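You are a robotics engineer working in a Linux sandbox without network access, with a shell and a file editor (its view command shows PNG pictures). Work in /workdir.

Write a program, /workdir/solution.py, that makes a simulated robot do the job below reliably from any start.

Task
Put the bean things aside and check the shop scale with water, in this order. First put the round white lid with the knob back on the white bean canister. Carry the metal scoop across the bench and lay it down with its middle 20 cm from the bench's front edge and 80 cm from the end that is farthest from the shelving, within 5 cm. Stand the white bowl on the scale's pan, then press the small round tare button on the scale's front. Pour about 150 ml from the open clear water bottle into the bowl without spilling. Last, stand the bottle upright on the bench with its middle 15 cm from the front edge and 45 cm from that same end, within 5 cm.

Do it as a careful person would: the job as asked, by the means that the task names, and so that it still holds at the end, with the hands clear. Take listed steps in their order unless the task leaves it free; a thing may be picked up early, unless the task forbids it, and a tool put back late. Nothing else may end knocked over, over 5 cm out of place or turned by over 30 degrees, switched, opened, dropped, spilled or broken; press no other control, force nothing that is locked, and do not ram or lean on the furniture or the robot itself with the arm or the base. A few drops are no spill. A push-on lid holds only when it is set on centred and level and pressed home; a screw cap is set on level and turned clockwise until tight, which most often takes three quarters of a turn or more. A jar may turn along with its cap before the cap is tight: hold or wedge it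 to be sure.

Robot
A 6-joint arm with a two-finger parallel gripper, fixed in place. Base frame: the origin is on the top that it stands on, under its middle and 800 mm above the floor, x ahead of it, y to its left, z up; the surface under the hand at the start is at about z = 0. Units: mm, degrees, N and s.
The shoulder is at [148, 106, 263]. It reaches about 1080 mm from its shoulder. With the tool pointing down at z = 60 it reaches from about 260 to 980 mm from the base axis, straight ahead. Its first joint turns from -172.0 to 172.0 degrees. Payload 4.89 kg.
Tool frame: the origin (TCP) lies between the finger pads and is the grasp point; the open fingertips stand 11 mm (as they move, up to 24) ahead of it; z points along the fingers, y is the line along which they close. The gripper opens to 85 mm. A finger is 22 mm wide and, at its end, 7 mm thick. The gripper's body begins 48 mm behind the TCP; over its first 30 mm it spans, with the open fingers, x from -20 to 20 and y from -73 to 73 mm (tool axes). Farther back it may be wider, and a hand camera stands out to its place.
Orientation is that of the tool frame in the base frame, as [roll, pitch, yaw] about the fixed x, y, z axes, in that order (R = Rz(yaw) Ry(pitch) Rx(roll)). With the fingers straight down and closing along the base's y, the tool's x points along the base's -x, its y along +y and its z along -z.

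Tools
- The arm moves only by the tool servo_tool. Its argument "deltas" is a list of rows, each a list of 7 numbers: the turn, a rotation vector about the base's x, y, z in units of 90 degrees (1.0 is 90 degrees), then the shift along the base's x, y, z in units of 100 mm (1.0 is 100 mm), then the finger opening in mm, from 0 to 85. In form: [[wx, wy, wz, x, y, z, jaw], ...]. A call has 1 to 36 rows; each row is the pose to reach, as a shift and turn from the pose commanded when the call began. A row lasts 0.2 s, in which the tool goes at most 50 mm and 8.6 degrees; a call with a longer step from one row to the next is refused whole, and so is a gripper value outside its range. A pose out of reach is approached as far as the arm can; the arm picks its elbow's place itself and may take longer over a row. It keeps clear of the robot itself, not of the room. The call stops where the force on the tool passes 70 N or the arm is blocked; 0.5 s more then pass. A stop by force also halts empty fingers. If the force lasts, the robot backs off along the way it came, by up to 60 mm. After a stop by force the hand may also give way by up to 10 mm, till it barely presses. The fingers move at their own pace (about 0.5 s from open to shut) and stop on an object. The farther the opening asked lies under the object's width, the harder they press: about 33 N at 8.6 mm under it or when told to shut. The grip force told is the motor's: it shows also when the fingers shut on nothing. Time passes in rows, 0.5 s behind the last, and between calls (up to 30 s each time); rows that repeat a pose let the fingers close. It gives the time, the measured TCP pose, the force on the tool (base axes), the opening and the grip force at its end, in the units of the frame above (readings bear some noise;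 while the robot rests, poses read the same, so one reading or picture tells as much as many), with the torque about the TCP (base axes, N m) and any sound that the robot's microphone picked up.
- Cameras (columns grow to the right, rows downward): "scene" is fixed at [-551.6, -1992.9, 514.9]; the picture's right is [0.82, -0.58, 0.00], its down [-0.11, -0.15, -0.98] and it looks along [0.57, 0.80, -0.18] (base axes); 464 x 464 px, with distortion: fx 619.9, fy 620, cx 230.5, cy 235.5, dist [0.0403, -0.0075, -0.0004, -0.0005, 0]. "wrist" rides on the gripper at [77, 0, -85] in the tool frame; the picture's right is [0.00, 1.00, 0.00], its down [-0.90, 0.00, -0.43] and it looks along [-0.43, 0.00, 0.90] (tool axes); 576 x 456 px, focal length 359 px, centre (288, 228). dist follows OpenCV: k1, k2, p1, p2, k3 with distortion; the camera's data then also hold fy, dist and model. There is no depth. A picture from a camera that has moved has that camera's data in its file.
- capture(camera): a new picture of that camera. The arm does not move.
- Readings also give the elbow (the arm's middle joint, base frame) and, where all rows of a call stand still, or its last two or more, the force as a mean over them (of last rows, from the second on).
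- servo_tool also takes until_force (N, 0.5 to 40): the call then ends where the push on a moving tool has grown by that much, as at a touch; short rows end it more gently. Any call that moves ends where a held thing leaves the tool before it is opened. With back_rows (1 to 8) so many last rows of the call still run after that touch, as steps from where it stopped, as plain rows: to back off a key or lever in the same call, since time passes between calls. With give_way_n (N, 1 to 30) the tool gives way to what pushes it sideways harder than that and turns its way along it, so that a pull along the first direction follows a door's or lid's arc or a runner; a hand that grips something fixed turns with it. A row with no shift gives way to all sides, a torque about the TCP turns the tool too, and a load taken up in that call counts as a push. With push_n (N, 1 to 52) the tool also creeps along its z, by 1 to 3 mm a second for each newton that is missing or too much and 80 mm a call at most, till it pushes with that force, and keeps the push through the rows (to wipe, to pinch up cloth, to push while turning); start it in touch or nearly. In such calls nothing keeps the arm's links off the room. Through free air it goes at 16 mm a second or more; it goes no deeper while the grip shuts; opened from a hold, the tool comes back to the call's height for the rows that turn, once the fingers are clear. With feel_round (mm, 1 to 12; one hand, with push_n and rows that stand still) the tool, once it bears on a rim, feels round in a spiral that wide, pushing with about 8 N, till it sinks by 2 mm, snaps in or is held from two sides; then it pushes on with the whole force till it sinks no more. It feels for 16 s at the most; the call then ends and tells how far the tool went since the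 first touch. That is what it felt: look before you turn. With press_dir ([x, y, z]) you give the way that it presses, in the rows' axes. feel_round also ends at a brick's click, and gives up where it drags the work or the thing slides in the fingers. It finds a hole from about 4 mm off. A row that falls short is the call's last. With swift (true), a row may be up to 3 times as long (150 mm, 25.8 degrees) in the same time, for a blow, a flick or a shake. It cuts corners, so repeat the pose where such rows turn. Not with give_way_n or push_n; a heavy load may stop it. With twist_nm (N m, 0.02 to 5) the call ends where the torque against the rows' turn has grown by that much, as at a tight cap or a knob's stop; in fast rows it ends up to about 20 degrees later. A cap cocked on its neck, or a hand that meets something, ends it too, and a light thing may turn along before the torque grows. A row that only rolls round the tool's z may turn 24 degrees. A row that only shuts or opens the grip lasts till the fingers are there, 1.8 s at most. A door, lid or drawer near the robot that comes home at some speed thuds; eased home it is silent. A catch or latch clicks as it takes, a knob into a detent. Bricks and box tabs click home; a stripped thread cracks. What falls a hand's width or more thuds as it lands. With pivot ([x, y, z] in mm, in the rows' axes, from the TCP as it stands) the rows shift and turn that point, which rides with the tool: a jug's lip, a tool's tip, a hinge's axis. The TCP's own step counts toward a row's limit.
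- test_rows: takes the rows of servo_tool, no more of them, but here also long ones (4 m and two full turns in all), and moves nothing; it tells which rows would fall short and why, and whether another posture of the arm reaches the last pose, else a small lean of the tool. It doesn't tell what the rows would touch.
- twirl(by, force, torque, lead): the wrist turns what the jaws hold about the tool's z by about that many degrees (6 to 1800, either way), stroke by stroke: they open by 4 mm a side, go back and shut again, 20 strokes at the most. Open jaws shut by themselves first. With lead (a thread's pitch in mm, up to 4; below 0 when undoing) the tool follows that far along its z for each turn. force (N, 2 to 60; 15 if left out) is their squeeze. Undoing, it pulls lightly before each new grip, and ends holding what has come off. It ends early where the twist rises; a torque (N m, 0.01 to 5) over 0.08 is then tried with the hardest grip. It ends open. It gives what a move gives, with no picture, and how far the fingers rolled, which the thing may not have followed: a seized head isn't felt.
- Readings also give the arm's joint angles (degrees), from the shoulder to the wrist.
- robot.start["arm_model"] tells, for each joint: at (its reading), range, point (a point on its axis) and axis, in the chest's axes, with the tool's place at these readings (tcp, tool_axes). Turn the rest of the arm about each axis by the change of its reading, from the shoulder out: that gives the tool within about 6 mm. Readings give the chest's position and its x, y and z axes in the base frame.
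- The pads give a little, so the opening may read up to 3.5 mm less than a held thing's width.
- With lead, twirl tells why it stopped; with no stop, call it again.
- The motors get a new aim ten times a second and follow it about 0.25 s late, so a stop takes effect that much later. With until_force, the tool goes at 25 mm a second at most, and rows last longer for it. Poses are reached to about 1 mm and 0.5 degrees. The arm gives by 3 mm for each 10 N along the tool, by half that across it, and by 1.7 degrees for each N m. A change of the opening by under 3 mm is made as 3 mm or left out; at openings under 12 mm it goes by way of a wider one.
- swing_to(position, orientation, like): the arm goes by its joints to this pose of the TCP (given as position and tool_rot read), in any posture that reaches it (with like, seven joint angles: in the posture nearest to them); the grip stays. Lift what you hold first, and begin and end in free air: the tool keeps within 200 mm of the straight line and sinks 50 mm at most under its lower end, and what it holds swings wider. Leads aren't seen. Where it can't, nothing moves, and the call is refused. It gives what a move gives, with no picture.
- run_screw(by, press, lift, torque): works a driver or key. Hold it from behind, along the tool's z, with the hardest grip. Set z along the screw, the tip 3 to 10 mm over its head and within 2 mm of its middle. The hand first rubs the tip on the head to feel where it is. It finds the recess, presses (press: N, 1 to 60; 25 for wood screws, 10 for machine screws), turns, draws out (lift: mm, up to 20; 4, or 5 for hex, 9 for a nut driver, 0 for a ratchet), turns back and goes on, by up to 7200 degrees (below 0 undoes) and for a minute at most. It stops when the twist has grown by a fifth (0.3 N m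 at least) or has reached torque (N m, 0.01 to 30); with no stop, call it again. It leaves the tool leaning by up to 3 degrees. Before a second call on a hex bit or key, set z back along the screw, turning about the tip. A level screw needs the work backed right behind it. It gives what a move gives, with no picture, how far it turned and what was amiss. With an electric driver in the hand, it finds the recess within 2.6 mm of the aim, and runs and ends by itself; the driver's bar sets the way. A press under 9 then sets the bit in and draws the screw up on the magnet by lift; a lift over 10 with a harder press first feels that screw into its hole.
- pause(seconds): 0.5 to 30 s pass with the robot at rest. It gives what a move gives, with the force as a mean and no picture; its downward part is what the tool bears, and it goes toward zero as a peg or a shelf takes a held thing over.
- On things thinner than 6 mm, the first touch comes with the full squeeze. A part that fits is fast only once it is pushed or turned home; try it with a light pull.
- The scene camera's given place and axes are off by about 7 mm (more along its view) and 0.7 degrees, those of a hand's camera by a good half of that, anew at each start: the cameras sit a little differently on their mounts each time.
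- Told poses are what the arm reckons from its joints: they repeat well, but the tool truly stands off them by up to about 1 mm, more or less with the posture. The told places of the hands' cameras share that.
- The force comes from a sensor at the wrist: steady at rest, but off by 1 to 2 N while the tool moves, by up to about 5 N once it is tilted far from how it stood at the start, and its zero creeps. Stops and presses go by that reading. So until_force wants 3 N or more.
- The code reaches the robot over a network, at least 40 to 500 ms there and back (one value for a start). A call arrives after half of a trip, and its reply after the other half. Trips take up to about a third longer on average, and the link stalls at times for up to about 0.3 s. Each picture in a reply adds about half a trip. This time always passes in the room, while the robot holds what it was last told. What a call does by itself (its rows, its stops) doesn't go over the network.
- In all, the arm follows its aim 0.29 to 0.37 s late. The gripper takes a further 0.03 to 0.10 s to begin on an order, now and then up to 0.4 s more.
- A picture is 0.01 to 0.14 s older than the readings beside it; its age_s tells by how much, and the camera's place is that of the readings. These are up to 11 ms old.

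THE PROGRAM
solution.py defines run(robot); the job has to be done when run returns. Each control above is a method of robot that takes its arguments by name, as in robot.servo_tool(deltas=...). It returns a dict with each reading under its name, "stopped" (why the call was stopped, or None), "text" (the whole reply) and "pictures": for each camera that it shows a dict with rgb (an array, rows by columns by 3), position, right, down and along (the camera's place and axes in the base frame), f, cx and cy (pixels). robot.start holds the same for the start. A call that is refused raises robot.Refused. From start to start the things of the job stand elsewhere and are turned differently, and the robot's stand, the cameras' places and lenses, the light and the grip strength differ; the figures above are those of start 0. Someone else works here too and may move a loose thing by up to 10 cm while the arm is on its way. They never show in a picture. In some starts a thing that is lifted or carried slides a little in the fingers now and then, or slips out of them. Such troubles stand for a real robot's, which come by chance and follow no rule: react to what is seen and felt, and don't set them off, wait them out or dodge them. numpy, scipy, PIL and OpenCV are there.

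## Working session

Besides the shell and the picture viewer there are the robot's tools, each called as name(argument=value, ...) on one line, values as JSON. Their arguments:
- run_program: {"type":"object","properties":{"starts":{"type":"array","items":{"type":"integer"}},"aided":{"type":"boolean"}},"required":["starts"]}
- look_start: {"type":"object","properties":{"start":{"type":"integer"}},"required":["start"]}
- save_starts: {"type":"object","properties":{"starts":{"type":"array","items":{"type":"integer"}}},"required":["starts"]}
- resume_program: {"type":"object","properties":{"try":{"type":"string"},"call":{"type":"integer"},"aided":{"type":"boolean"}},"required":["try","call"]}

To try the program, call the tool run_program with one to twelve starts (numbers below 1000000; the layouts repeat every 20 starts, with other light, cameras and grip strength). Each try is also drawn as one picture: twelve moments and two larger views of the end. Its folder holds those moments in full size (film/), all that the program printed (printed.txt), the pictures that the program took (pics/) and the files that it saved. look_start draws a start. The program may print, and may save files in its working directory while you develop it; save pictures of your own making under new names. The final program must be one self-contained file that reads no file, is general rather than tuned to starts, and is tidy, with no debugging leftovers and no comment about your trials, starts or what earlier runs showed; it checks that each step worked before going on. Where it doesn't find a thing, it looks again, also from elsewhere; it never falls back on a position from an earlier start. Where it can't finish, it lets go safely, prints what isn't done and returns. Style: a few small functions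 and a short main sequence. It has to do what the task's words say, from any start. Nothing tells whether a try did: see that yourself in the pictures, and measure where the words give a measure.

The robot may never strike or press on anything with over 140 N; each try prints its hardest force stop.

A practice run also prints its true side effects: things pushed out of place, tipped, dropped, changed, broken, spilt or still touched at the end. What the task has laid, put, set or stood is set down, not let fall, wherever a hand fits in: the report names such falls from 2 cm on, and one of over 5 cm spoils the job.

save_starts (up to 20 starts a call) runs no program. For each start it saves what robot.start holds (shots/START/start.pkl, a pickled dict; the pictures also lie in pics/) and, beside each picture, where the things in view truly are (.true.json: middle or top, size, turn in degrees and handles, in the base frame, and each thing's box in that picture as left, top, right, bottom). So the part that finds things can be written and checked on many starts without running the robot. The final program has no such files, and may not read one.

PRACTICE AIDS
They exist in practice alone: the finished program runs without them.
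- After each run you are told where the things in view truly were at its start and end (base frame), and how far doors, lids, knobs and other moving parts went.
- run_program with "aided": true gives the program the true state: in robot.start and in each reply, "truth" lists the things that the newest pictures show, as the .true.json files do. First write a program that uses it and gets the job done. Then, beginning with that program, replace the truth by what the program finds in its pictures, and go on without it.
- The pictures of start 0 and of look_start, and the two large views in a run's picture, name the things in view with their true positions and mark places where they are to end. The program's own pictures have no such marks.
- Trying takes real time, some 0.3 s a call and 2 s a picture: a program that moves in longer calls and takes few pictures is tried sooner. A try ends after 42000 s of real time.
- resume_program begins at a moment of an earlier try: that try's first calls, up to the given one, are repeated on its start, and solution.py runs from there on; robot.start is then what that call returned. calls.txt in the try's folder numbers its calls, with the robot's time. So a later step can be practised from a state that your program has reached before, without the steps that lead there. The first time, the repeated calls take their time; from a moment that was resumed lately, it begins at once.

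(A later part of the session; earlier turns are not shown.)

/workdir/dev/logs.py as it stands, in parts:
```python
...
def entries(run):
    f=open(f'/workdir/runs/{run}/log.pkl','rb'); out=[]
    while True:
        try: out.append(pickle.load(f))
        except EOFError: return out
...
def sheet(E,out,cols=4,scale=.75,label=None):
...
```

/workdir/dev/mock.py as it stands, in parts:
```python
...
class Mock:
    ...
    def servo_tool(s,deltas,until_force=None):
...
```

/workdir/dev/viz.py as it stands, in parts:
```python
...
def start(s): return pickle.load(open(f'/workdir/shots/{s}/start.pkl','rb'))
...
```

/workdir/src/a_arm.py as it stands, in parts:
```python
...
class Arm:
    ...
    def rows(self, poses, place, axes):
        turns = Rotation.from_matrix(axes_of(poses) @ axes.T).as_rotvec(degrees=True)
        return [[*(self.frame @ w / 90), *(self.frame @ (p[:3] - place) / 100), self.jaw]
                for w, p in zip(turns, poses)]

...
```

```bash
cd /workdir; cat src/a_arm.py; cat build.sh; cat dev/spy.py
```

```text
"""Put the bean things aside, then check the shop scale with water.

Places are in the bench's frame: the origin is the front corner at the scale's end (the end
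away from the shelving), x runs towards that end, y towards the wall and z up. A pose is
(x, y, z, heading, lean, roll): the tool leans from straight down towards its heading and is
then rolled about itself. Units are mm, degrees and N.
"""
import cv2
import numpy as np
from scipy.spatial.transform import Rotation

UP = np.array([0., 0., 1.])
HUB = np.array([60., 0., 263.])     # where the arm's first two axes meet, in the base frame
TRAVEL = 330                        # at this height the hand and its load clear the things
ENOUGH_ROOM = 25
CAMERA = np.array([77., 0., -85.])  # the hand's camera, in the tool frame
BENCH_DEPTH = 800


class Trouble(Exception):
    """A step did not go as it should."""


# ---------------------------------------------------------------- geometry

def unit(v):
    return v / np.linalg.norm(v, axis=-1, keepdims=True)


def toward(heading):
    return np.array([np.cos(np.radians(heading)), np.sin(np.radians(heading)), 0.])


def bearing(v):
    return np.degrees(np.arctan2(v[..., 1], v[..., 0]))


def wrap(angle):
    return (angle + 180) % 360 - 180


def turn(axis, angle):
    return Rotation.from_rotvec(axis * angle, degrees=True).as_matrix()


def apart(a, b):
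    return np.hypot(a[0] - b[0], a[1] - b[1])


def pose_at(place, z, heading, lean=0, roll=0):
    return np.array([place[0], place[1], z, heading, lean, roll], float)


def shifted(pose, by):
    return pose + np.r_[by, 0, 0, 0]


def axes_of(pose):
    """The tool's x, y and z as columns, for one pose or for many."""
    angles = pose[..., 3:] * [1, -1, 1] + [0, 180, 0]
    return Rotation.from_euler('ZYZ', angles, degrees=True).as_matrix()


def pose_of(place, axes):
    lean = np.degrees(np.arccos(np.clip(-axes[2, 2], -1, 1)))
    heading = bearing(axes[:, 2] if lean > 3 else -axes[:, 0])
    unrolled = axes_of(pose_at(place, 0, heading, lean))
    return np.r_[place, heading, lean, bearing(axes[:, 0] @ unrolled)]


def between(route, parts):
    """The route with each leg cut into so many parts."""
    return np.vstack([np.linspace(a, b, parts + 1)[1:] for a, b in zip(route, route[1:])])


# ---------------------------------------------------------------- the arm's shape and room

def posture(poses, hub):
    """Elbow, first wrist joint, wrist centre and the arm's left for each pose, and its slack."""
    along = axes_of(poses)[:, :, 2]
    wrist = poses[:, :3] - 242 * along - hub
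    out = np.hypot(wrist[:, 0], wrist[:, 1])
    swing = bearing(wrist) - np.degrees(np.arcsin(np.minimum(133 / out, 1)))
    left = Rotation.from_euler('z', swing[:, None], degrees=True).apply([0, 1, 0])
    sideways = np.sum(along * left, axis=1)
    joint = wrist - 133 * left - 100 * unit(np.cross(along, left))
    span = np.linalg.norm(joint, axis=1, keepdims=True)
    run = (425 ** 2 - 392 ** 2 + span ** 2) / (2 * span)
    elbow = (run * joint + np.sqrt(np.maximum(425 ** 2 - run ** 2, 0)) * np.cross(joint, left)) / span
    slack = np.min([2 * (812 - span[:, 0]), span[:, 0] - 125, out - 170,
                    400 * (.95 - sideways), 400 * (sideways + .83),
                    165 - abs(swing - poses[:, 3] + poses[:, 5])], axis=0)
    return elbow + hub, joint + hub, wrist + hub, left, slack


def riding(poses, balls):
    """Centres (by ball and pose) and radii of balls that ride with the tool."""
    balls = np.array(balls, float)
    return poses[:, :3] + np.einsum('pij,bj->bpi', axes_of(poses), balls[:, :3]), balls[:, 3:]


def in_tool(balls, pose):
    return [(*(np.array(ball[:3]) - pose[:3]) @ axes_of(pose), ball[3]) for ball in balls]


def gaps(centres, radii, solids):
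    """The least gap at each pose between balls and solids.

    A solid is an upright block with round corners: (place, heading, half sides, radius, top).
    """
    least = np.full(centres.shape[1], np.inf)
    for place, heading, halves, radius, top in solids:
        local = (centres - [place[0], place[1], 0]) @ turn(UP, heading)
        beside = np.linalg.norm(np.maximum(abs(local[..., :2]) - halves, 0), axis=-1) - radius
        gap = np.hypot(np.maximum(beside, 0), np.maximum(local[..., 2] - top, 0)) - radii
        least = np.minimum(least, gap.min(axis=0))
    return least


def room(poses, hub, solids, jaw):
    """How far the arm is, at each pose, from its limits, from the bench top and from the solids."""
    elbow, joint, wrist, left, slack = posture(poses, hub)
    limbs = [(elbow, elbow + 160 * left, 60, 3), (elbow, joint, 44, 12),
             (joint - 15 * left, joint + 133 * left, 44, 4), (joint + 133 * left, wrist, 44, 3)]
    hand = [(82, 0, -95, 28)] + [(0, 0, z, 42) for z in (-100, -145, -190)]
    for side in (-1, 1):
        hand += [(0, side * (jaw / 2 + out), z, radius) for out, z, radius in
                 ((4, 8, 11), (8, -12, 12), (12, -35, 16))] + [(0, side * 52, -62, 22)]
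    centres, radii = riding(poses, hand)
    centres = np.vstack([centres, *(np.linspace(a, b, count) for a, b, _, count in limbs)])
    radii = np.vstack([radii, *(np.full((count, 1), radius) for _, _, radius, count in limbs)])
    return np.min([slack, gaps(centres, radii, solids), *3 * (centres[..., 2] - radii)], axis=0)


# ---------------------------------------------------------------- moving

class Arm:
    """The robot, commanded in the bench's frame (in its own until the bench is found)."""

    def __init__(self, robot):
        self.robot, self.reply = robot, robot.start
        self.jaw = self.open_jaw = 85
        self.sounds = ''
        self.load, self.taken_at = [], None
        self.woods, self.seats = [], []     # what the pictures so far tell about the hand's camera
        self.origin, self.heading, self.frame, self.hub = np.zeros(3), 0, np.eye(3), HUB
        self.pose = pose_of(*self.measured())

    def set_frame(self, origin, heading):
        """Work from now on in a frame that is given in the present one."""
        self.origin, self.heading = self.origin + self.frame @ origin, self.heading + heading
        self.frame = turn(UP, self.heading)
        self.hub = self.from_base(HUB)
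        self.pose = np.r_[self.measured()[0], self.pose[3] - heading, self.pose[4:]]

    def from_base(self, place):
        return (np.asarray(place, float) - self.origin) @ self.frame

    def measured(self):
        axes = Rotation.from_euler('xyz', self.reply['tool_rot'], degrees=True).as_matrix()
        return self.from_base(self.reply['position']), self.frame.T @ axes

    def facing(self, place):
        return bearing(np.subtract(place[:2], self.hub[:2]))

    def fixtures(self):
        """As solids: the robot's plate, column and pole, and the wall with what hangs on it."""
        return [(self.from_base([0, 0, 0]), -self.heading, (150, 230), 0, 100),
                (self.hub, 0, (0, 0), 75, 340), (self.from_base([-90, -165, 0]), 0, (0, 0), 25, 2000),
                ((0, BENCH_DEPTH), 0, (3000, 85), 0, 2000)]

    def rows(self, poses, place, axes):
        turns = Rotation.from_matrix(axes_of(poses) @ axes.T).as_rotvec(degrees=True)
        return [[*(self.frame @ w / 90), *(self.frame @ (p[:3] - place) / 100), self.jaw]
                for w, p in zip(turns, poses)]

    def reaches(self, poses):
        return 'would fall short' not in self.robot.test_rows(deltas=self.rows(poses, *self.measured()))

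    def follow(self, poses, **guard):
        """Run through the poses, a row each. True if a guarded move ended at a touch."""
        start = self.measured()
        for first in range(0, len(poses), 36):
            part = np.array(poses[first:first + 36])
            self.reply = self.robot.servo_tool(deltas=self.rows(part, *start), **guard)
            self.sounds += str(self.reply.get('heard') or '')
            short = any('out of reach' in key for key in self.reply)
            if short or self.reply['stopped']:
                place, axes = self.measured()
                miss = np.linalg.norm(part[:, :3] - place, axis=1) + 99 * abs(axes_of(part) - axes).sum((1, 2))
                self.pose = np.r_[place, part[miss.argmin(), 3:]]
                if short or not guard:
                    raise Trouble(self.reply['stopped'] or 'a pose was out of reach')
                return True
            self.pose, start = part[-1], (part[-1, :3], axes_of(part[-1]))
        return False

    def move(self, *route, pace=1., **guard):
        """Go through the poses in straight legs, easing in and out of each."""
        poses = []
        for a, b in zip((self.pose, *route), route):
            way = b - a
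            spin = abs(way[3] - way[5]) + abs(way[4]) + abs(way[5]) * np.radians(max(abs(a[4]), abs(b[4])))
            count = int(np.ceil(1.5 * max(np.linalg.norm(way[:3]) / 45, spin / 7.5) / pace - .01))
            poses += [a + way * t * t * (3 - 2 * t) for t in np.linspace(0, 1, count + 1)[1:]]
        return self.follow(poses, **guard) if poses else False

    def grip(self, jaw):
        self.jaw = jaw
        self.follow([self.pose] * 2)
        return self.reply['opening']

    def over(self, pose):
        """The pose at travelling height, moved in or out as far as the arm calls for."""
        if pose[2] >= TRAVEL:
            return pose
        top = pose_at(pose, TRAVEL, *pose[3:])
        outs = np.arange(-200, 101, 20)
        options = np.array([shifted(top, out * toward(self.facing(pose))) for out in outs])
        free = np.minimum(room(options, self.hub, self.fixtures(), 85), ENOUGH_ROOM)
        return options[np.argmax(free - abs(outs) / 10)]

    def ways(self, top, goal):
        """Straight across, or by the bench's middle with the tool steeper while it turns there."""
        middle = (self.hub[0] + 560, 330)
        yield 0, [top, goal]
        yield 10, [top, *(pose_at(middle, 400, pose[3], min(pose[4], 40), pose[5]) for pose in (top, goal)), goal]

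    def go(self, options, solids, to_lift=()):
        """Of the options (cost, opening, route) take the cheapest that has room and is in reach.

        Travels to the route's first pose (up, across and down) and returns the route.
        The balls to_lift cover a thing that will come back along the route in the hand.
        """
        ranked, top, solids = [], self.over(self.pose), solids + self.fixtures()
        for cost, jaw, route in options:
            load = self.load or in_tool(to_lift, route[-1])
            for extra, way in self.ways(top, self.over(route[0])):
                poses, across = between([self.pose, *way, *route], 5), 5 * len(way)
                free = room(poses, self.hub, solids, jaw)
                gap = min(free[across:].min(), free[5:across].min() + max(0, ENOUGH_ROOM - free[4]), ENOUGH_ROOM)
                beside = gaps(*riding(poses[5 if self.load else across:], load), solids).min() if load else 99
                if gap > 0 and beside > -8:
                    ranked.append((cost + extra - gap + 2 * max(0, 12 - beside), len(ranked), jaw, way, route, poses))
        for _, _, jaw, way, route, poses in sorted(ranked)[:40]:
            if self.reaches(poses[np.linspace(0, len(poses) - 1, min(len(poses), 36)).astype(int)]):
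                if not self.load:
                    self.jaw = self.open_jaw = jaw
                self.move(*way, route[0], pace=.7 if self.load else 1)
                return route
        raise Trouble('there is no room for the arm')

#!/bin/bash
cd /workdir
cat src/a_arm.py src/b_const.py src/b_see.py src/c_job.py > solution.py
if [ "$1" = spy ]; then (cat dev/spy.py; echo DRY=False) >> solution.py; fi
if [ "$1" = dry ]; then (cat dev/spy.py; echo DRY=True) >> solution.py; fi
python3 -c "import solution"

# ---- practice shim: logs pictures and truth, changes nothing
import pickle, sys, time
_View=View
class View(_View):
    def __init__(s,arm):
        got={}; real=arm.robot
        class R:
            def capture(_,camera): got.update(real.capture(camera=camera)); return got
        arm.robot=R()
        try: _View.__init__(s,arm)
        finally: arm.robot=real
        f=sys._getframe(1); tag=[]; name=f.f_locals.get('name','') if f.f_code.co_name in ('inspect','check_place') else ''
        while f.f_code.co_name!='run': tag.append(f.f_code.co_name); f=f.f_back
        p=got['pictures']['wrist']
        pickle.dump(dict(tag=('glance:'+name+'<' if name else '')+'<'.join(tag),truth=got.get('truth',[]),pose=arm.pose.copy(),origin=arm.origin,heading=arm.heading,jaw=arm.reply['opening'],time=arm.reply['time_s'],real=time.time(),spot=sys._getframe(1).f_locals.get('spot'),meta={k:v for k,v in p.items() if k!='rgb'},png=cv2.imencode('.png',p['rgb'])[1].tobytes()),open('log.pkl','ab'))
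_refine=refine
def refine(view,name,spot,**k):
    r=_refine(view,name,spot,**k); c=sys._getframe(1).f_code.co_name
    if c=='check_place': print(f'{name[:3]}{r[1]:.2f}/{apart(r[0],spot):.0f}',end=' ')
    if c=='aim_lid': print('inhand',np.round(r[0]-spot,1)[:3],round(r[1],2),end=' ')
    return r
_lower=lower
def lower(arm,pose):
    _lower(arm,pose); print('touch',round(arm.measured()[0][2]-pose[2],1))
_read=read_scale
def read_scale(arm,*a):
    g=_read(arm,*a); print(g,'g',end=' '); return 150 if DRY and arm.load else g
_pour=pour_once
def pour_once(arm,things,spot,hold,tilt):
    print('tilt',round(tilt,1),end=' '); _pour(arm,things,spot,hold,56 if DRY else tilt)
```

```bash
cd /workdir; cat src/b_see.py
```

```text
# ---------------------------------------------------------------- seeing

# In pixels, for the left finger when open: the outline of its tip, and all that it may hide.
FINGERTIP = np.array([(115, 324), (130, 298), (153, 298), (161, 338), (135, 403), (87, 403)])
FINGER = np.array([(-150, 440), (35, 360), (117, 288), (162, 288), (171, 340), (150, 398), (170, 490), (-150, 490)])
FINGERTIP_DEPTH = 115


def ramp(value, none, full):
    return np.clip((value - none) / (full - none), 0, 1)


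def wood_colour(rgb):
    pixels = np.float32(rgb).reshape(-1, 3)
    tan = pixels[:, 1] * (pixels[:, 1] - pixels[:, 2])
    return np.median(pixels[tan > np.percentile(tan, 80)], axis=0)


def camera_seat(light, focal, centre):
    """How far the camera sits off its told place, judged by where the open fingertips show."""
    shape = cv2.fillPoly(np.zeros(light.shape, np.float32), [FINGERTIP], 1)
    outline = (cv2.GaussianBlur(shape, (0, 0), 2) - cv2.GaussianBlur(shape, (0, 0), 1))[288:393, 119:172]
    (left_u, left_v), (right_u, right_v) = (
        np.subtract(cv2.minMaxLoc(cv2.matchTemplate(side[258:423, 89:202], outline, cv2.TM_CCORR))[3], (middle, 30))
        for side, middle in ((light, 27), (cv2.flip(light, 1), 33)))
    nearer = (left_u + right_u) / (150 - centre[0])
    shift = [right_u - left_u, nearer * (298 - centre[1]) - left_v - right_v, nearer * focal]
    return np.array(shift) / 2 * FINGERTIP_DEPTH / focal


class View:
    """A new picture from the hand's camera.

    Its colours are warmth, pinkness and lightness, as logarithms relative to the bench's wood.
    """

    def __init__(self, arm):
        picture = arm.robot.capture(camera='wrist')['pictures']['wrist']
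        self.rgb, self.focal, self.centre = np.float32(picture['rgb']), picture['f'], (picture['cx'], picture['cy'])
        if len(arm.woods) < 3:
            arm.woods.append(wood_colour(self.rgb))
        logs = np.log((cv2.GaussianBlur(self.rgb, (0, 0), .8) + 6) / (np.median(arm.woods, axis=0) + 6))
        self.colours = np.float32(logs @ np.array([(1, 0, -1), (1, -2, 1), (1 / 3, 1 / 3, 1 / 3)]).T)
        shut = 85 - arm.reply['opening']
        if shut < 1:
            arm.seats.append(camera_seat(np.minimum(self.colours[..., 2], -.6), self.focal, self.centre))
        seat = np.median(arm.seats or [(0, 0, 0)], axis=0)
        self.axes = arm.frame.T @ np.array([picture['right'], picture['down'], picture['along']]).T
        self.eye = arm.from_base(picture['position']) + self.axes @ seat
        for side in (1, -1):
            finger = (FINGER + [1.6 * shut, -.3 * shut] - self.centre) * [side, 1] * FINGERTIP_DEPTH
            self.hide((finger - seat[:2] * self.focal) / (FINGERTIP_DEPTH - seat[2]) + self.centre)

    def hide(self, polygon):
        cv2.fillPoly(self.colours, [np.int32(polygon)], (np.nan,) * 3)

    def pixels(self, points):
        seen = np.float32(points - self.eye) @ np.float32(self.axes)
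        return np.float32(seen[..., :2] * (self.focal / np.maximum(seen[..., 2:], 1)) + self.centre)

    def sample(self, points):
        """The three colours at a table of points; nan where they are hidden."""
        parts = [cv2.remap(self.colours, self.pixels(points[first:first + 20000]), None, cv2.INTER_LINEAR,
                           borderValue=(np.nan,) * 3) for first in range(0, len(points), 20000)]
        return np.moveaxis(np.vstack(parts), -1, 0)


# Tests of a patch take its colours and give 0 to 1.

def pale(warm, pink, light):
    return ramp(warm, -.08, -.2) * ramp(light, -1.3, -.9)


def tan(warm, pink, light):
    return ramp(warm, .05, .2) * ramp(abs(pink), .3, .15) * ramp(light, -1.4, -1)


def untanned(*colours):
    return 1 - tan(*colours)


def beany(warm, pink, light):
    return ramp(light, -.9, -1.3) * ramp(pink, .1, .3)


def wooden(warm, pink, light):
    return (ramp(pink + warm / 4, -.07, -.03) * ramp(warm + np.maximum(light, 0), -.18, -.1)
            * ramp(warm, .2, .13) * ramp(light, -.65, -.4))


def olive(warm, pink, light):
    return ramp(pink + warm / 4, -.05, -.08) * ramp(abs(warm), .25, .15) * ramp(light, -.1, -.25)


# Tests of an edge take a function that gives the colours so many steps outside the edge.

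def whiter(across):
    warm, _, light = across(-1) - across(1)
    return np.tanh(4 * np.maximum(light, 0) - 7 * warm + 1.5 * np.minimum(light, 0) * (warm > -.05))


def darker(across):
    return np.tanh(2 * (across(1) - across(-1))[2])


def warmer(across):
    return np.tanh(7 * (across(-1) - across(1))[0])


def paler(across):
    return -warmer(across)


def yellow_line(across):
    warm, pink, _ = across(0)[:, None] - np.stack([across(-3.5), across(3.5)], axis=1)
    return np.tanh(4 * np.clip(warm, -1, 3 * np.maximum(-pink, 0))).min(axis=0)


def ring(radius, z, count=12, x=0, y=0):
    """Points round a level circle, with their outward normals."""
    normals = np.array([toward(angle) for angle in np.arange(count) * 360 / count])
    return np.hstack([normals * radius + (x, y, z), normals])


def disc(z, *radii):
    return np.vstack([ring(radius, z, radius // 2 + 2) for radius in radii])


def mirrored(*corners):
    """Points along an outline that is given for y > 0 and runs along x, with their outward normals."""
    points = between(np.array(corners, float), 3)
    half = np.hstack([points, unit(np.cross(UP, np.gradient(points, axis=0)))])
    return np.vstack([half, half * (1, -1, 1, 1, -1, 1)])


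SCOOP_BODY = np.vstack([
    mirrored((-110, 0, 2), (-102, 25, 12), (-85, 36, 25), (-60, 38, 32), (-30, 38, 33), (0, 36.5, 33), (16, 35, 33)),
    mirrored((21, 34, 33), (21, 23, 33), (21, 12, 33))])
SCOOP_HANDLE = mirrored((30, 6.5, 24), (55, 7, 24), (75, 8.5, 24), (98, 9.5, 24), (108, 1, 26))
BUTTON_RIM = ring(9.5, 0, 16) @ np.kron(np.eye(2), turn(toward(0), -30)) + np.r_[BUTTON, 0, 0, 0]

# How a thing looks: the step of the search, the heights it may stand at, the least score that counts,
# its patches and its edges. A patch or an edge is (test, points, the least mean that will do).
LOOKS = {
    'canister': (6, (0,), .3, [(beany, disc(120, 25, 50), .5)], [(darker, ring(61, 120, 64), .5)]),
    'lid': (4, (0, LID_SEAT), .4, [(pale, ring(52, 20), .7), (tan, ring(4, 42, 5), .4)],
            [(whiter, ring(65.5, 15, 48), .35), (warmer, ring(10.5, 41, 24), .4)]),
    'bowl': (5, (0, PAN[2]), .63, [(pale, ring(60, 68), .6), (untanned, disc(68, 4, 13, 22, 31, 40, 49), .98)],
             [(whiter, ring(75, 68, 64), .45)]),
    'scoop': (6, (0,), .25, [(pale, np.vstack([ring(18, 20, 4, x) for x in (-70, -10)]), .6),
                             (pale, np.vstack([ring(0, 24, 1, x) for x in (45, 60, 75, 90)]), .4)],
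              [(paler, SCOOP_BODY, .4), (paler, SCOOP_HANDLE, .3)]),
    'bottle': (2, (0,), .06, [], [(yellow_line, ring(14.8, 199.5, count), .1) for count in (8, 32)]),
    'stamp': (3, (0,), .4, [(tan, disc(40, 6, 14, 22), .55), (wooden, ring(45, 10), .4)], []),
    'scale': (3, (0,), .15, [(pale, ring(18, 66, 6), .7), (wooden, ring(20, 0, 6, -20, -85), .5),
                            (pale, np.vstack([ring(30, 60, 6, x, 10) for x in (-170, -110, -50, 30)]), .9)],
              [(darker, BUTTON_RIM[half], .25) for half in (slice(8), slice(8, 16))]),
}


def rate(view, name, spots, reach, strict):
    """How well a thing fits at spots of one heading, from 0 to 1. Edges are felt within the reach.

    If strict, each patch and edge has to show and to pass; else those that are hidden don't count.
    """
    *_, patches, edges = LOOKS[name]
    scores, axes = np.ones(len(spots)), turn(UP, spots[0, 3]).T
    for number, (test, points, least) in enumerate(patches + edges):
        if not scores.any():
            break
        places, step = spots[scores > 0, None, :3] + points[:, :3] @ axes, reach * points[:, 3:] @ axes
        is_patch = number < len(patches)
        values = test(*view.sample(places)) if is_patch else test(lambda by: view.sample(places + by * step))
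        shown = np.isfinite(values).mean(axis=1)
        mean = np.nansum(values, axis=1) / len(points) / np.maximum(shown, .3)
        scores[scores > 0] *= (mean * (mean > least) * (.8 + .2 * shown) if strict
                               else np.where(shown < .3, .6, np.maximum(mean, 0)))
    return scores


def best_fit(view, name, spot, spans, reach, strict):
    """The best of the spots that lie so far in x, y, z and heading from a given one, and its score."""
    grid = spot + np.stack(np.meshgrid(*spans, indexing='ij'), axis=-1).swapaxes(0, 3)
    scores = np.array([rate(view, name, spots.reshape(-1, 4), reach, strict) for spots in grid])
    return grid.reshape(-1, 4)[scores.argmax()], scores.max()


def refine(view, name, spot, rises=(0,)):
    """The spot within a centimetre of a given one where a thing fits best, and its score."""
    for fine, reach in ((np.arange(-4, 5) * 2, 2.2), (np.arange(-4, 5) / 2, 1.5)):
        spans = fine, fine, np.multiply(rises, fine[-1] / 8), fine if name == 'scoop' else [0]
        spot, score = best_fit(view, name, spot, spans, reach, False)
    return spot, score


def find(view, name, near=None):
    """The spot where a thing shows, anywhere on the bench or near a spot, and a score: 0 if it does not."""
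    step, feet, least, _, _ = LOOKS[name]
    if near is None:
        near, spans = np.zeros(4), (np.arange(-1300, 0, step), np.arange(0, BENCH_DEPTH, step), feet)
    else:
        spans = np.arange(-120, 121, step), np.arange(-120, 121, step), [0]
    headings = np.arange(0, 360, 10) if name == 'scoop' else [0]
    spot, score = best_fit(view, name, near, (*spans, headings), .6 * step + .6, True)
    return (refine(view, name, spot)[0], score) if score > least else (None, 0)


def fit_bench(view):
    """The bench's far front corner and its heading, from where its wood and the floor before it show."""
    points = (view.eye + np.random.default_rng(0).uniform(-900, 900, (600, 600, 3))) * (1, 1, 0)
    points = points[np.isfinite(view.sample(points)[0])][:, None]
    wood, floor = wooden(*view.sample(points)), olive(*view.sample(points))
    if not (wood.sum() > 6000 and floor.sum() > 2000):
        return None

    def border(heading, votes):
        """The level along a heading that has the most votes behind it."""
        levels = np.arange(-2000, 2001, 2)
        total = np.cumsum(np.histogram(points @ toward(heading), levels, weights=votes)[0])
        return total.max(), heading, levels[1 + total.argmax()]
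    _, rough, _ = max(border(heading, floor - wood) for heading in np.arange(0, 181, 2))
    _, across, front = max(border(heading, floor - wood) for heading in rough + np.arange(-2, 2.1, .2))
    bare = abs(points @ toward(across) - front - 180) < 160
    _, along, end = border(across - 90, (wood - .4) * bare)
    return end * toward(along) + front * toward(across), along


# The display's signs as 8 rows of 6 levels of light.
GLYPHS = {
    '0': '168860 595595 881187 870088 870088 881187 595595 068860',
    '1': '158810 789920 428920 018920 018920 018920 348943 899998',
    '2': '168862 696697 441287 001695 027961 278410 797555 788898',
    '3': '278872 795597 231297 016883 015795 330189 895598 278872',
    '4': '002882 016992 048792 286692 682693 998998 566795 001682',
    '5': '688884 795441 785520 799984 453497 441288 796795 268851',
    '6': '069982 595595 883330 998993 993397 880088 596596 178871',
    '7': '888887 555598 001693 004961 018821 049600 069300 078200',
    '8': '278872 795597 792297 388883 597795 981189 895598 278872',
    '9': '178871 695695 880088 793399 399899 033388 595595 289960',
    'g': '278767 793398 870078 880078 795598 167578 473287 178872',
}


def signs_shown(view, display):
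    """The lit signs on the display from left to right, each as a coarse bitmap."""
    x, z = np.meshgrid(np.arange(-58, 58, .5), np.arange(24, -22, -.5))
    green = cv2.remap(view.rgb[..., 1], view.pixels(display + np.dstack([x, 0 * x, z])), None, cv2.INTER_LINEAR)
    _, _, boxes, _ = cv2.connectedComponentsWithStats(np.uint8(green > .62 * np.percentile(green, 99.5)))
    return [cv2.resize(green[top:top + height, left:left + width], (6, 8), interpolation=cv2.INTER_AREA).ravel()
            for left, top, width, height, area in sorted(boxes[1:].tolist()) if area > 60]


def read_display(view, display):
    """The grams that the scale shows, or None."""
    text = ''
    for bitmap in signs_shown(view, display):
        match, sign = max((np.corrcoef(bitmap, [int(level) for level in levels.replace(' ', '')])[0, 1], sign)
                          for sign, levels in GLYPHS.items())
        text += sign if match > .75 else '?'
    return int(text[:-1]) if text[:-1].isdigit() and text[-1] == 'g' else None
```

```bash
cd /workdir; ls runs | tail -20; ls runs/018_start232; cat runs/018_start232/printed.txt; sed -n 120,175p runs/018_start232/calls.txt | cut -c1-260
```

```text
011_start0
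014_start0
015_start101
015_start108
015_start110
016_start101
016_start108
016_start110
017_start201
017_start202
017_start203
017_start204
017_start207
017_start214
018_start221
018_start226
018_start227
018_start229
018_start232
018_start235
calls.txt
film
film.png
log.pkl
pics
printed.txt
solution.py
lid0.99/2 lid0.98/2 lid0.26/2 inhand [ 1.5  0.5 -5.2] 0.13 touch 0.1
sco0.37/5 sco0.44/2 sco0.53/5 touch 0.8
bow1.00/0 bow0.93/2 bow0.88/2 touch 0.6
0 g 0 g bot0.15/2 bot0.36/14 bot0.36/14 tilt 82.0 0 g touch 0.7
The scale shows 150 g.
120 186.1 s test_rows
121 191.2 s servo_tool
122 191.3 s capture
123 191.6 s test_rows
124 197.7 s servo_tool
125 197.7 s capture
126 206.3 s servo_tool
127 206.4 s capture
128 208.9 s servo_tool
129 209.0 s capture
130 210.8 s servo_tool
131 212.1 s servo_tool
132 215.6 s servo_tool
133 215.7 s test_rows
134 222.2 s servo_tool
135 228.2 s servo_tool
136 236.7 s pause
137 239.8 s servo_tool
138 239.9 s test_rows
139 245.6 s servo_tool
140 245.7 s capture
141 246.2 s test_rows
142 253.2 s servo_tool
143 255.9 s servo_tool
144 257.0 s servo_tool
145 260.5 s servo_tool
146 260.6 s test_rows
147 263.9 s servo_tool
148 264.0 s capture
```

```bash
cd /workdir; cat dev/logs.py dev/fake.py dev/data.py; for r in runs/018_*; do echo $r; cat $r/printed.txt; done
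```

```text
import pickle,cv2,numpy as np,glob
def entries(run):
    f=open(f'/workdir/runs/{run}/log.pkl','rb'); out=[]
    while True:
        try: out.append(pickle.load(f))
        except EOFError: return out
def rgb(e): return cv2.imdecode(np.frombuffer(e['png'],np.uint8),1)
def sheet(E,out,cols=4,scale=.75,label=None):
    T=[]
    for i,e in enumerate(E):
        im=e if isinstance(e,np.ndarray) else rgb(e); im=cv2.resize(im,None,fx=scale,fy=scale,interpolation=cv2.INTER_AREA if scale<1 else cv2.INTER_NEAREST)
        t=label[i] if label else '' if isinstance(e,np.ndarray) else e['tag'][:44]
        cv2.putText(im,t,(3,12),0,.42,(255,255,0)); T.append(im)
    while len(T)%cols: T.append(T[0]*0)
    cv2.imwrite(out,np.vstack([np.hstack(T[i:i+cols]) for i in range(0,len(T),cols)])[...,::-1])
"""Replays a logged picture to the vision code."""
import sys; sys.path.insert(0,'/workdir/dev')
from data import *
import types
S=types.ModuleType('S'); exec(''.join(open('/workdir/src/'+f).read() for f in ('a_arm.py','b_const.py','b_see.py')),S.__dict__)
class FakeArm:
    def __init__(s,E=None):
        s.robot=s
        s.woods,s.seats=[],[]
        for e in (E or [])[:5]: s.view(e)
    def show(s,e,frame=None):
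        s.e=e; s.origin,h=frame or (e['o'],e['h']); s.frame=rz(h); s.reply={'opening':e['jaw']}; return s
    def capture(s,camera): return {'pictures':{'wrist':dict(s.e['meta'],rgb=rgb(s.e))}}
    def from_base(s,p): return (np.asarray(p,float)-s.origin)@s.frame
    def view(s,e,frame=None): return S.View(s.show(e,frame))
"""Labelled wrist pictures in the true bench frame."""
import sys,glob,os,pickle; sys.path.insert(0,'/workdir/dev')
from logs import *
from scipy.spatial.transform import Rotation
def rz(a): return Rotation.from_euler('z',a,degrees=True).as_matrix()
NAMES={'bean canister':'canister','flour scoop':'scoop','cereal bowl':'bowl','water bottle':'bottle'}
def load(run):
    E=entries(run); pan=[t for e in E for t in e['truth'] if t['name']=='shop scale pan'][0]
    h=pan['yaw']; R=rz(h); o=np.array([*pan['top'][:2],0])-R@[-190,633,0]
    known={'lid':np.array([-857.,508,0,0]),'stamp':np.array([-480.,328,0,0]),'scale':np.array([-129.5,469,0,0])}
    for i,e in enumerate(E):
        e['run'],e['i'],e['o'],e['h']=run,i,o,h; seen={}
        for t in e['truth']:
            n=NAMES.get(t['name'])
            if not n: continue
            c=(np.array(t['centre'])-o)@R; hd=0
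            if n=='scoop': d=(np.array(t['handles'][0])-o)@R-c; hd=np.degrees(np.arctan2(d[1],d[0]))
            seen[n]=np.array([c[0],c[1],t['foot_top_z'][0],hd])
        known.update(seen)
        if 'DEV' in e['tag']: known['lid']=None
        if e['tag']=='glance:lid<inspect<close_canister': known['lid']=np.r_[known['canister'][:2],106,0]
        e['spots']=dict(known); e['seen']=set(seen)
        m=e['meta']; e['eye']=(m['position']-o)@R; e['axes']=R.T@np.array([m['right'],m['down'],m['along']]).T
    return E
def runs(pat='01[67]*'): return [os.path.basename(r) for r in sorted(glob.glob('/workdir/runs/'+pat)) if os.path.exists(r+'/log.pkl')]
def px(e,P):
    q=(np.array(P,float)-e['eye'])@e['axes']; m=e['meta']; return q[...,:2]/q[...,2:]*m['f']+[m['cx'],m['cy']]
runs/018_start221
lid0.98/2 lid0.97/2 lid0.89/2 inhand [-1.5 -0.5 -2.2] 0.47 touch 4.9
sco0.42/1 sco0.38/0 sco0.20/7 While carrying the scoop across: stopped in row 10: the held thing left the tool; the commanded pose is now the measured one.
sco0.48/1 sco0.44/2 sco0.50/3 touch -0.8
bow0.99/0 bow0.91/1 bow0.86/1 touch 6.4
0 g 0 g bot0.33/6 bot0.36/14 bot0.36/14 tilt 82.0 0 g touch 3.3
The scale shows 150 g.
runs/018_start226
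lid0.98/0 lid0.96/0 lid0.89/1 While putting the lid on the canister: stopped in row 2: the force on the tool passed its limit at 72 N (the readings are from after the stop); the commanded pose is now the measured one.
lid0.98/1 lid0.96/1 lid0.86/1 inhand [ 0.5 -2.  -5.2] 0.4 touch 15.9
sco0.44/1 sco0.32/2 sco0.09/2 touch -2.6
bow1.00/0 bow0.96/1 bow0.89/0 touch 4.8
0 g 0 g bot0.20/4 bot0.36/14 bot0.36/14 tilt 82.0 0 g touch 2.4
The scale shows 150 g.
runs/018_start227
lid0.99/2 lid0.98/2 lid0.38/2 inhand [ 2.5  0.5 -4.5] 0.19 touch 11.2
sco0.43/5 sco0.39/6 sco0.44/4 touch -0.6
bow0.99/1 bow0.92/1 bow0.87/4 touch 0.6
0 g 0 g bot0.23/4 bot0.36/14 bot0.36/14 tilt 82.0 0 g touch 1.1
The scale shows 150 g.
runs/018_start229
lid0.99/1 lid0.98/1 lid0.95/1 inhand [ 2.  -0.5 -5.2] 0.18 touch 1.6
sco0.44/1 sco0.39/2 sco0.18/7 touch -0.4
bow0.99/1 bow0.91/1 bow0.83/1 touch 0.4
0 g 0 g bot0.38/2 bot0.36/14 bot0.36/14 tilt 82.0 0 g touch 0.7
The scale shows 150 g.
runs/018_start232
lid0.99/2 lid0.98/2 lid0.26/2 inhand [ 1.5  0.5 -5.2] 0.13 touch 0.1
sco0.37/5 sco0.44/2 sco0.53/5 touch 0.8
bow1.00/0 bow0.93/2 bow0.88/2 touch 0.6
0 g 0 g bot0.15/2 bot0.36/14 bot0.36/14 tilt 82.0 0 g touch 0.7
The scale shows 150 g.
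runs/018_start235
lid0.98/2 lid0.94/2 lid0.62/2 inhand [ 0.   0.  -0.8] 0.52 touch 0.0
sco0.37/2 sco0.17/2 sco0.53/4 touch -0.1
bow0.99/2 bow0.02/6 While standing the bowl on the scale: the bowl is no longer where it was.
bow0.99/2 bow0.96/2 bow0.91/2 touch 1.3
0 g 0 g bot0.33/2 bot0.36/14 bot0.36/14 tilt 82.0 0 g touch 1.2
The scale shows 150 g.
```

```bash
cd /workdir; cat > solution.py <<'E'
def run(robot):
    for jaw in (70, 66, 63, 60, 57, 54, 51):
        r = robot.servo_tool(deltas=[[0,0,0,0,0,0,jaw]]*2)
        print(jaw, r['opening'], r['gripper_force'], r['force'], r.get('heard'), r['stopped'], [ {k:v for k,v in t.items() if k not in ('box','handles')} for t in r.get('truth',[]) if 'bottle' in t['name']] if jaw in (70,51) else '')
    print(r['text'])
E
python3 - <<'E'
import sys; sys.path.insert(0,'/workdir/dev')
from logs import *
for r in ('018_start221','018_start226','018_start227','018_start229','018_start232','018_start235'):
    print(r,[(e['tag'][:14],e['jaw']) for e in entries(r) if e['jaw']<84 and 'pour' in e['tag']])
E
```

```text
018_start221 [('read_scale<rea', 55.9)]
018_start226 [('read_scale<rea', 55.0)]
018_start227 [('read_scale<rea', 55.1)]
018_start229 [('read_scale<rea', 56.3)]
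018_start232 [('read_scale<rea', 53.2)]
018_start235 [('read_scale<rea', 56.0)]
```

resume_program(try="018_start232", call=129, aided=true)

```text
start 232: the program ran to its end; ended at 218 s after 7 calls; force stops 0; side effects: water broken; water is still touched; picture: runs/019_start232/film.png
truly, at the start (base frame, mm): bean canister middle [501.0, -225.0, 60.0], turned -163.0 degrees; flour scoop middle [366.0, -724.0, 21.0], turned 147.0 degrees; packing bench top top [302.0, -221.0, 0.0], turned -45.0 degrees; cereal bowl middle [629.0, -375.0, 34.0], turned -45.0 degrees; shop scale pan top [894.0, -491.0, 105.0], turned -45.0 degrees; shop scale tare button middle [821.0, -650.0, 64.0], slid to -0.0 (shut 0.0, open 2.0); water bottle middle [395.0, -433.0, 107.0], turned 74.0 degrees; price checker switch middle [630.0, -109.0, 284.0], turned to -7.0 degrees (shut -7.0, open 7.0); rubber stamp middle [474.0, -502.0, 39.0], turned -45.0 degrees; lid middle [334.0, -108.0, 22.0], turned -45.0 degrees; lid middle [177.0, -177.0, 7.0], turned -45.0 degrees; lid middle [764.0, -255.0, 59.0], turned 45.0 degrees; ink pad middle [573.0, -587.0, 8.0], turned -45.0 degrees
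truly, at the end (base frame, mm): bean canister middle [501.0, -225.0, 60.0], turned -163.0 degrees; flour scoop middle [153.0, -364.0, 21.0], turned 60.0 degrees; packing bench top top [302.0, -221.0, 0.0], turned -45.0 degrees; cereal bowl middle [879.0, -488.0, 139.0], turned -56.0 degrees; shop scale tare button middle [821.0, -650.0, 64.0], slid to -0.0 (shut 0.0, open 2.0); water bottle middle [396.0, -433.0, 107.0], turned 76.0 degrees; rubber stamp middle [474.0, -502.0, 39.0], turned -45.0 degrees; lid middle [501.0, -225.0, 128.0], turned -50.0 degrees; ink pad middle [573.0, -587.0, 8.0], turned -45.0 degrees; right packing bench drawer middle [495.0, -534.0, -128.0], slid to 0.0 (shut 0.0, open 620.0); lid middle [177.0, -177.0, 7.0], turned -45.0 degrees; price card middle [668.0, -718.0, 1.0], turned -42.0 degrees; lid middle [764.0, -255.0, 59.0], turned 45.0 degrees; food box middle [764.0, -255.0, 30.0], turned 45.0 degrees; price checker switch middle [630.0, -109.0, 284.0], turned to -7.0 degrees (shut -7.0, open 7.0)
truly, parts that move: shop scale tare button slides from 0 (shut) to 2 (open) mm: -0 at the start, -0 to 1.5 on the way, -0 at the end; price checker switch turns from -7 (shut) to 7 (open) degrees: -7 at the start, -7 to -7 on the way, -7 at the end; left packing bench drawer slides from 0 (shut) to 620 (open) mm: 0 at the start, 0 to 0 on the way, 0 at the end; right packing bench drawer slides from 0 (shut) to 620 (open) mm: 0 at the start, 0 to 0 on the way, 0 at the end; top steel chest drawer slides from 0 (shut) to 455 (open) mm: 0 at the start, 0 to 0 on the way, 0 at the end
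70 70.5 0.0 [-0.7, -3.9, -0.5] None None [{'name': 'water bottle', 'centre': [395.0, -433.0, 107.0], 'size': [64.0, 64.0, 213.0], 'yaw': 74.0, 'tilt': 0, 'foot_top_z': [0.0, 213.0]}]
66 66.4 0.0 [-0.4, -3.7, -0.6] None None 
63 63.7 0.6 [-0.2, -5.3, -0.2] None None 
60 60.5 4.8 [-0.7, -4.8, 0.1] None None 
57 58.9 9.0 [-0.7, -4.4, 0.0] None None 
54 56.7 14.1 [-2.3, -4.8, 0.2] None None 
51 54.0 12.3 [-0.5, -4.8, -0.8] crack None [{'name': 'water bottle', 'centre': [396.0, -433.0, 107.0], 'size': [64.0, 64.0, 213.0], 'yaw': 76.0, 'tilt': 0, 'foot_top_z': [0.0, 213.0]}]
time_s: 218.2
position: [387.6, -434.5, 98.4]
tool_rot: [179.7, 63.3, -172.6]
force: [-0.5, -4.8, -0.8]
mean force: [-0.89, -4.47, -0.65]
moment: [0.27, -0.19, 0.49]
opening: 54.0
gripper_force: 12.3
joint angles: [-92.6, 34.6, 0.0, 127.1, 142.0, 28.5, -112.0]
elbow: [55.8, -241.0, 612.9]
joints allow a turn about the tool's z of: [280.0, -60.0]
chest position: [-0.1, 0.0, 263.0]
chest axes: [[1.0, 0.0, 0.0], [0.0, 1.0, 0.0], [0.0, 0.0, 1.0]]
heard: crack
```

```bash
cd /workdir
sed -n 1,50p runs/018_start226/calls.txt | tr '\n' ';'; python3 - <<'E'
import sys; sys.path.insert(0,'/workdir/dev')
from logs import *
out=[];lab=[]
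for r in ('018_start226','018_start232','018_start227','018_start229'):
    E=[e for e in entries(r) if 'check_place<take<close' in e['tag'] or e['tag'].startswith('aim_lid')]
    for e in E: print(r,e['tag'][:30],np.round(e['pose'],1),e['jaw'],e['time'])
    sel=E[2:3]+E[-1:] if '226' not in r else [E[2],E[5],E[6],E[3]]
    out+=sel; lab+=[r[-3:]+' '+e['tag'][:20] for e in sel]
sheet(out,'/tmp/s.png',4,.75,lab)
E
```

```text
1 1.7 s servo_tool;2 6.3 s servo_tool;3 6.4 s capture;4 6.8 s test_rows;5 10.1 s servo_tool;6 10.1 s capture;7 10.5 s test_rows;8 13.6 s servo_tool;9 13.6 s capture;10 15.4 s test_rows;11 18.4 s servo_tool;12 18.5 s capture;13 20.6 s test_rows;14 23.5 s servo_tool;15 23.5 s capture;16 23.7 s test_rows;17 25.3 s servo_tool;18 25.4 s capture;19 25.6 s test_rows;20 28.1 s servo_tool;21 28.1 s capture;22 30.4 s servo_tool;23 30.5 s capture;24 32.4 s servo_tool;25 32.5 s capture;26 33.4 s servo_tool;27 34.5 s servo_tool;28 38.2 s servo_tool;29 38.2 s test_rows;30 44.3 s servo_tool;31 44.3 s capture;32 46.1 s test_rows;33 49.2 s servo_tool;34 49.2 s capture;35 51.2 s test_rows;36 54.1 s servo_tool;37 54.1 s capture;38 54.2 s test_rows;39 55.9 s servo_tool;40 56.0 s capture;41 56.2 s test_rows;42 58.6 s servo_tool;43 58.7 s capture;44 61.0 s servo_tool;45 61.0 s capture;46 63.0 s servo_tool;47 63.0 s capture;48 64.1 s servo_tool;49 65.4 s servo_tool;50 69.2 s servo_tool;018_start226 glance:lid<check_place<take<cl [-856.1  509.1  120.7   14.2  -12.     0. ] 49.9 28.1
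018_start226 glance:lid<check_place<take<cl [-856.1  509.1   80.7   14.2  -12.     0. ] 49.9 30.4
018_start226 glance:lid<check_place<take<cl [-856.1  509.1   50.7   14.2  -12.     0. ] 49.9 32.4
018_start226 glance:lid<check_place<take<cl [-856.1  509.6  120.7   14.3  -12.     0. ] 49.9 58.6
018_start226 glance:lid<check_place<take<cl [-856.1  509.6   80.7   14.3  -12.     0. ] 49.9 61.0
018_start226 glance:lid<check_place<take<cl [-856.1  509.6   50.7   14.3  -12.     0. ] 49.9 63.0
018_start226 aim_lid<close_canister [-556.7  515.5  343.3    7.5  -12.     0. ] 20.8 73.1
018_start232 glance:lid<check_place<take<cl [-851.5  507.5  121.    23.6    0.     0. ] 50.0 26.6
018_start232 glance:lid<check_place<take<cl [-851.5  507.5   81.    23.6    0.     0. ] 50.0 29.0
018_start232 glance:lid<check_place<take<cl [-851.5  507.5   51.    23.6    0.     0. ] 50.0 31.0
018_start232 aim_lid<close_canister [-597.7  560.6  360.    18.1    0.     0. ] 20.8 41.5
018_start227 glance:lid<check_place<take<cl [-849.   508.   121.    32.3    0.     0. ] 49.9 31.6
018_start227 glance:lid<check_place<take<cl [-849.   508.    81.    32.3    0.     0. ] 49.9 34.3
018_start227 glance:lid<check_place<take<cl [-849.   508.    51.    32.3    0.     0. ] 49.9 36.6
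018_start227 aim_lid<close_canister [-627.   411.1  360.     7.4    0.     0. ] 20.3 47.1
018_start229 glance:lid<check_place<take<cl [-848.1  514.1  120.7   13.3  -12.     0. ] 49.9 28.1
018_start229 glance:lid<check_place<take<cl [-848.1  514.1   80.7   13.3  -12.     0. ] 49.9 30.6
018_start229 glance:lid<check_place<take<cl [-848.1  514.1   50.7   13.3  -12.     0. ] 49.9 32.7
018_start229 aim_lid<close_canister [-589.8  591.2  343.3   14.9  -12.     0. ] 20.8 42.4
```

View /tmp/s.png

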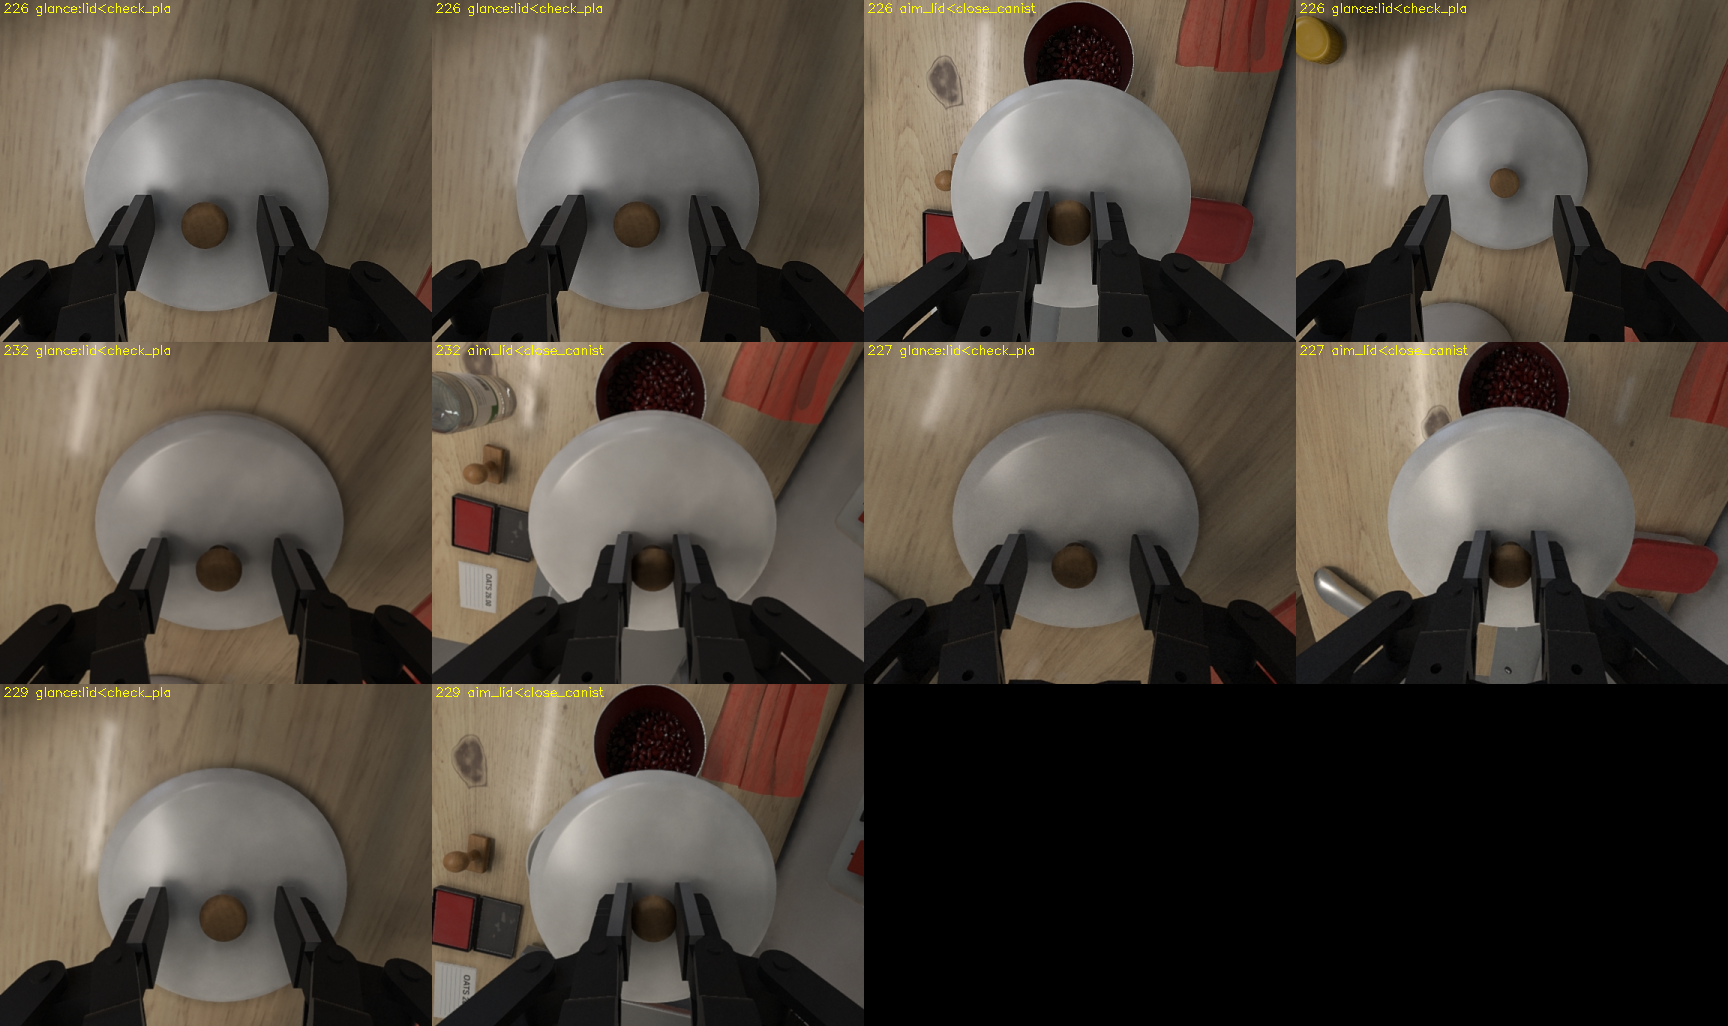

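```bash
cd /workdir; cat > solution.py <<'E'
def run(robot):
    def mv(rows, **k):
        r = robot.servo_tool(deltas=rows, **k)
        print(rows[-1], r['position'], r['opening'], r['gripper_force'], r['force'], r.get('heard'), r['stopped'])
        return r
    print(robot.start['position'])
    mv([[0,0,0,0,0,.05,50]]*2)
    mv([[0,0,0,0,0,0,28]]*2)
    mv([[0,0,0,0,0,-.005*i,28] for i in range(1,21)], until_force=4)
    mv([[0,0,0,0,0,.02,28]]*2)
    mv([[0,0,0,0,0,0,0]]*2)
    mv([[0,0,0,0,0,0,0]]*2)
    mv([[0,0,0,0,0,.1,0]]*2)
    mv([[0,0,0,0,0,-.01*i,0] for i in range(1,21)], until_force=4)
    mv([[0,0,0,0,0,0,50]]*2)
E
```

```text
(no output)
```

resume_program(try="018_start226", call=25)

```text
start 226: the program ran to its end; ended at 46 s after 9 calls; force stops 0; side effects: none; picture: runs/020_start226/film.png
truly, at the start (base frame, mm): bean canister middle [436.0, -288.0, 60.0], turned 97.0 degrees; flour scoop middle [517.0, -881.0, 21.0], turned -108.0 degrees; packing bench top top [267.0, -256.0, 0.0], turned -45.0 degrees; cereal bowl middle [594.0, -410.0, 34.0], turned -45.0 degrees; shop scale pan top [859.0, -526.0, 105.0], turned -45.0 degrees; water bottle middle [199.0, -582.0, 107.0], turned 93.0 degrees
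truly, at the end (base frame, mm): bean canister middle [436.0, -288.0, 60.0], turned 97.0 degrees; flour scoop middle [517.0, -881.0, 21.0], turned -108.0 degrees; packing bench top top [267.0, -256.0, 0.0], turned -45.0 degrees; cereal bowl middle [594.0, -410.0, 34.0], turned -45.0 degrees; shop scale pan top [859.0, -526.0, 105.0], turned -45.0 degrees; water bottle middle [199.0, -582.0, 107.0], turned 93.0 degrees; lid middle [299.0, -143.0, 22.0], turned -45.0 degrees; lid middle [142.0, -212.0, 7.0], turned -45.0 degrees; plastic bag middle [432.0, 7.0, 12.0], its own corners [[510.0, -166.0, 20.0], [614.0, -46.0, 24.0], [315.0, 189.0, 11.0], [232.0, 103.0, 18.0]], 68% lying open; price checker switch middle [595.0, -144.0, 284.0], turned to -7.0 degrees (shut -7.0, open 7.0); left packing bench drawer middle [-46.0, -63.0, -128.0], slid to 0.0 (shut 0.0, open 620.0)
truly, parts that move: price checker switch turns from -7 (shut) to 7 (open) degrees: -7 at the start, -7 to -7 on the way, -7 at the end; left packing bench drawer slides from 0 (shut) to 620 (open) mm: 0 at the start, 0 to 0 on the way, 0 at the end
[300.2, -144.2, 49.9]
[0, 0, 0, 0, 0, 0.05, 50] [300.0, -144.4, 55.2] 49.9 0.1 [0.7, 0.2, 0.5] None None
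[0, 0, 0, 0, 0, 0, 28] [300.0, -144.4, 55.1] 28.2 0.0 [1.0, 0.2, 0.8] None None
[0, 0, 0, 0, 0, -0.1, 28] [300.2, -144.3, 52.1] 28.2 0.6 [0.7, -0.1, 1.0] None stopped in row 10: the force on the tool changed by as much as was asked; the commanded pose now lies on the row's line, as far along as the tool got
[0, 0, 0, 0, 0, 0.02, 28] [300.2, -144.5, 54.0] 28.2 0.2 [0.9, 0.3, 0.6] None None
[0, 0, 0, 0, 0, 0, 0] [300.2, -144.5, 54.0] 20.8 25.0 [0.8, 0.3, 1.2] None None
[0, 0, 0, 0, 0, 0, 0] [300.2, -144.5, 54.0] 20.8 25.0 [0.7, 0.1, 0.8] None None
[0, 0, 0, 0, 0, 0.1, 0] [300.1, -143.9, 64.3] 20.8 24.5 [0.4, -0.5, -0.2] None None
[0, 0, 0, 0, 0, -0.2, 0] [300.1, -144.4, 54.0] 20.8 25.0 [1.3, 0.9, 1.7] None stopped in row 13: the force on the tool changed by as much as was asked; the commanded pose now lies on the row's line, as far along as the tool got
[0, 0, 0, 0, 0, 0, 50] [300.1, -144.4, 53.9] 50.6 0.1 [1.0, 0.4, 0.6] None None
```

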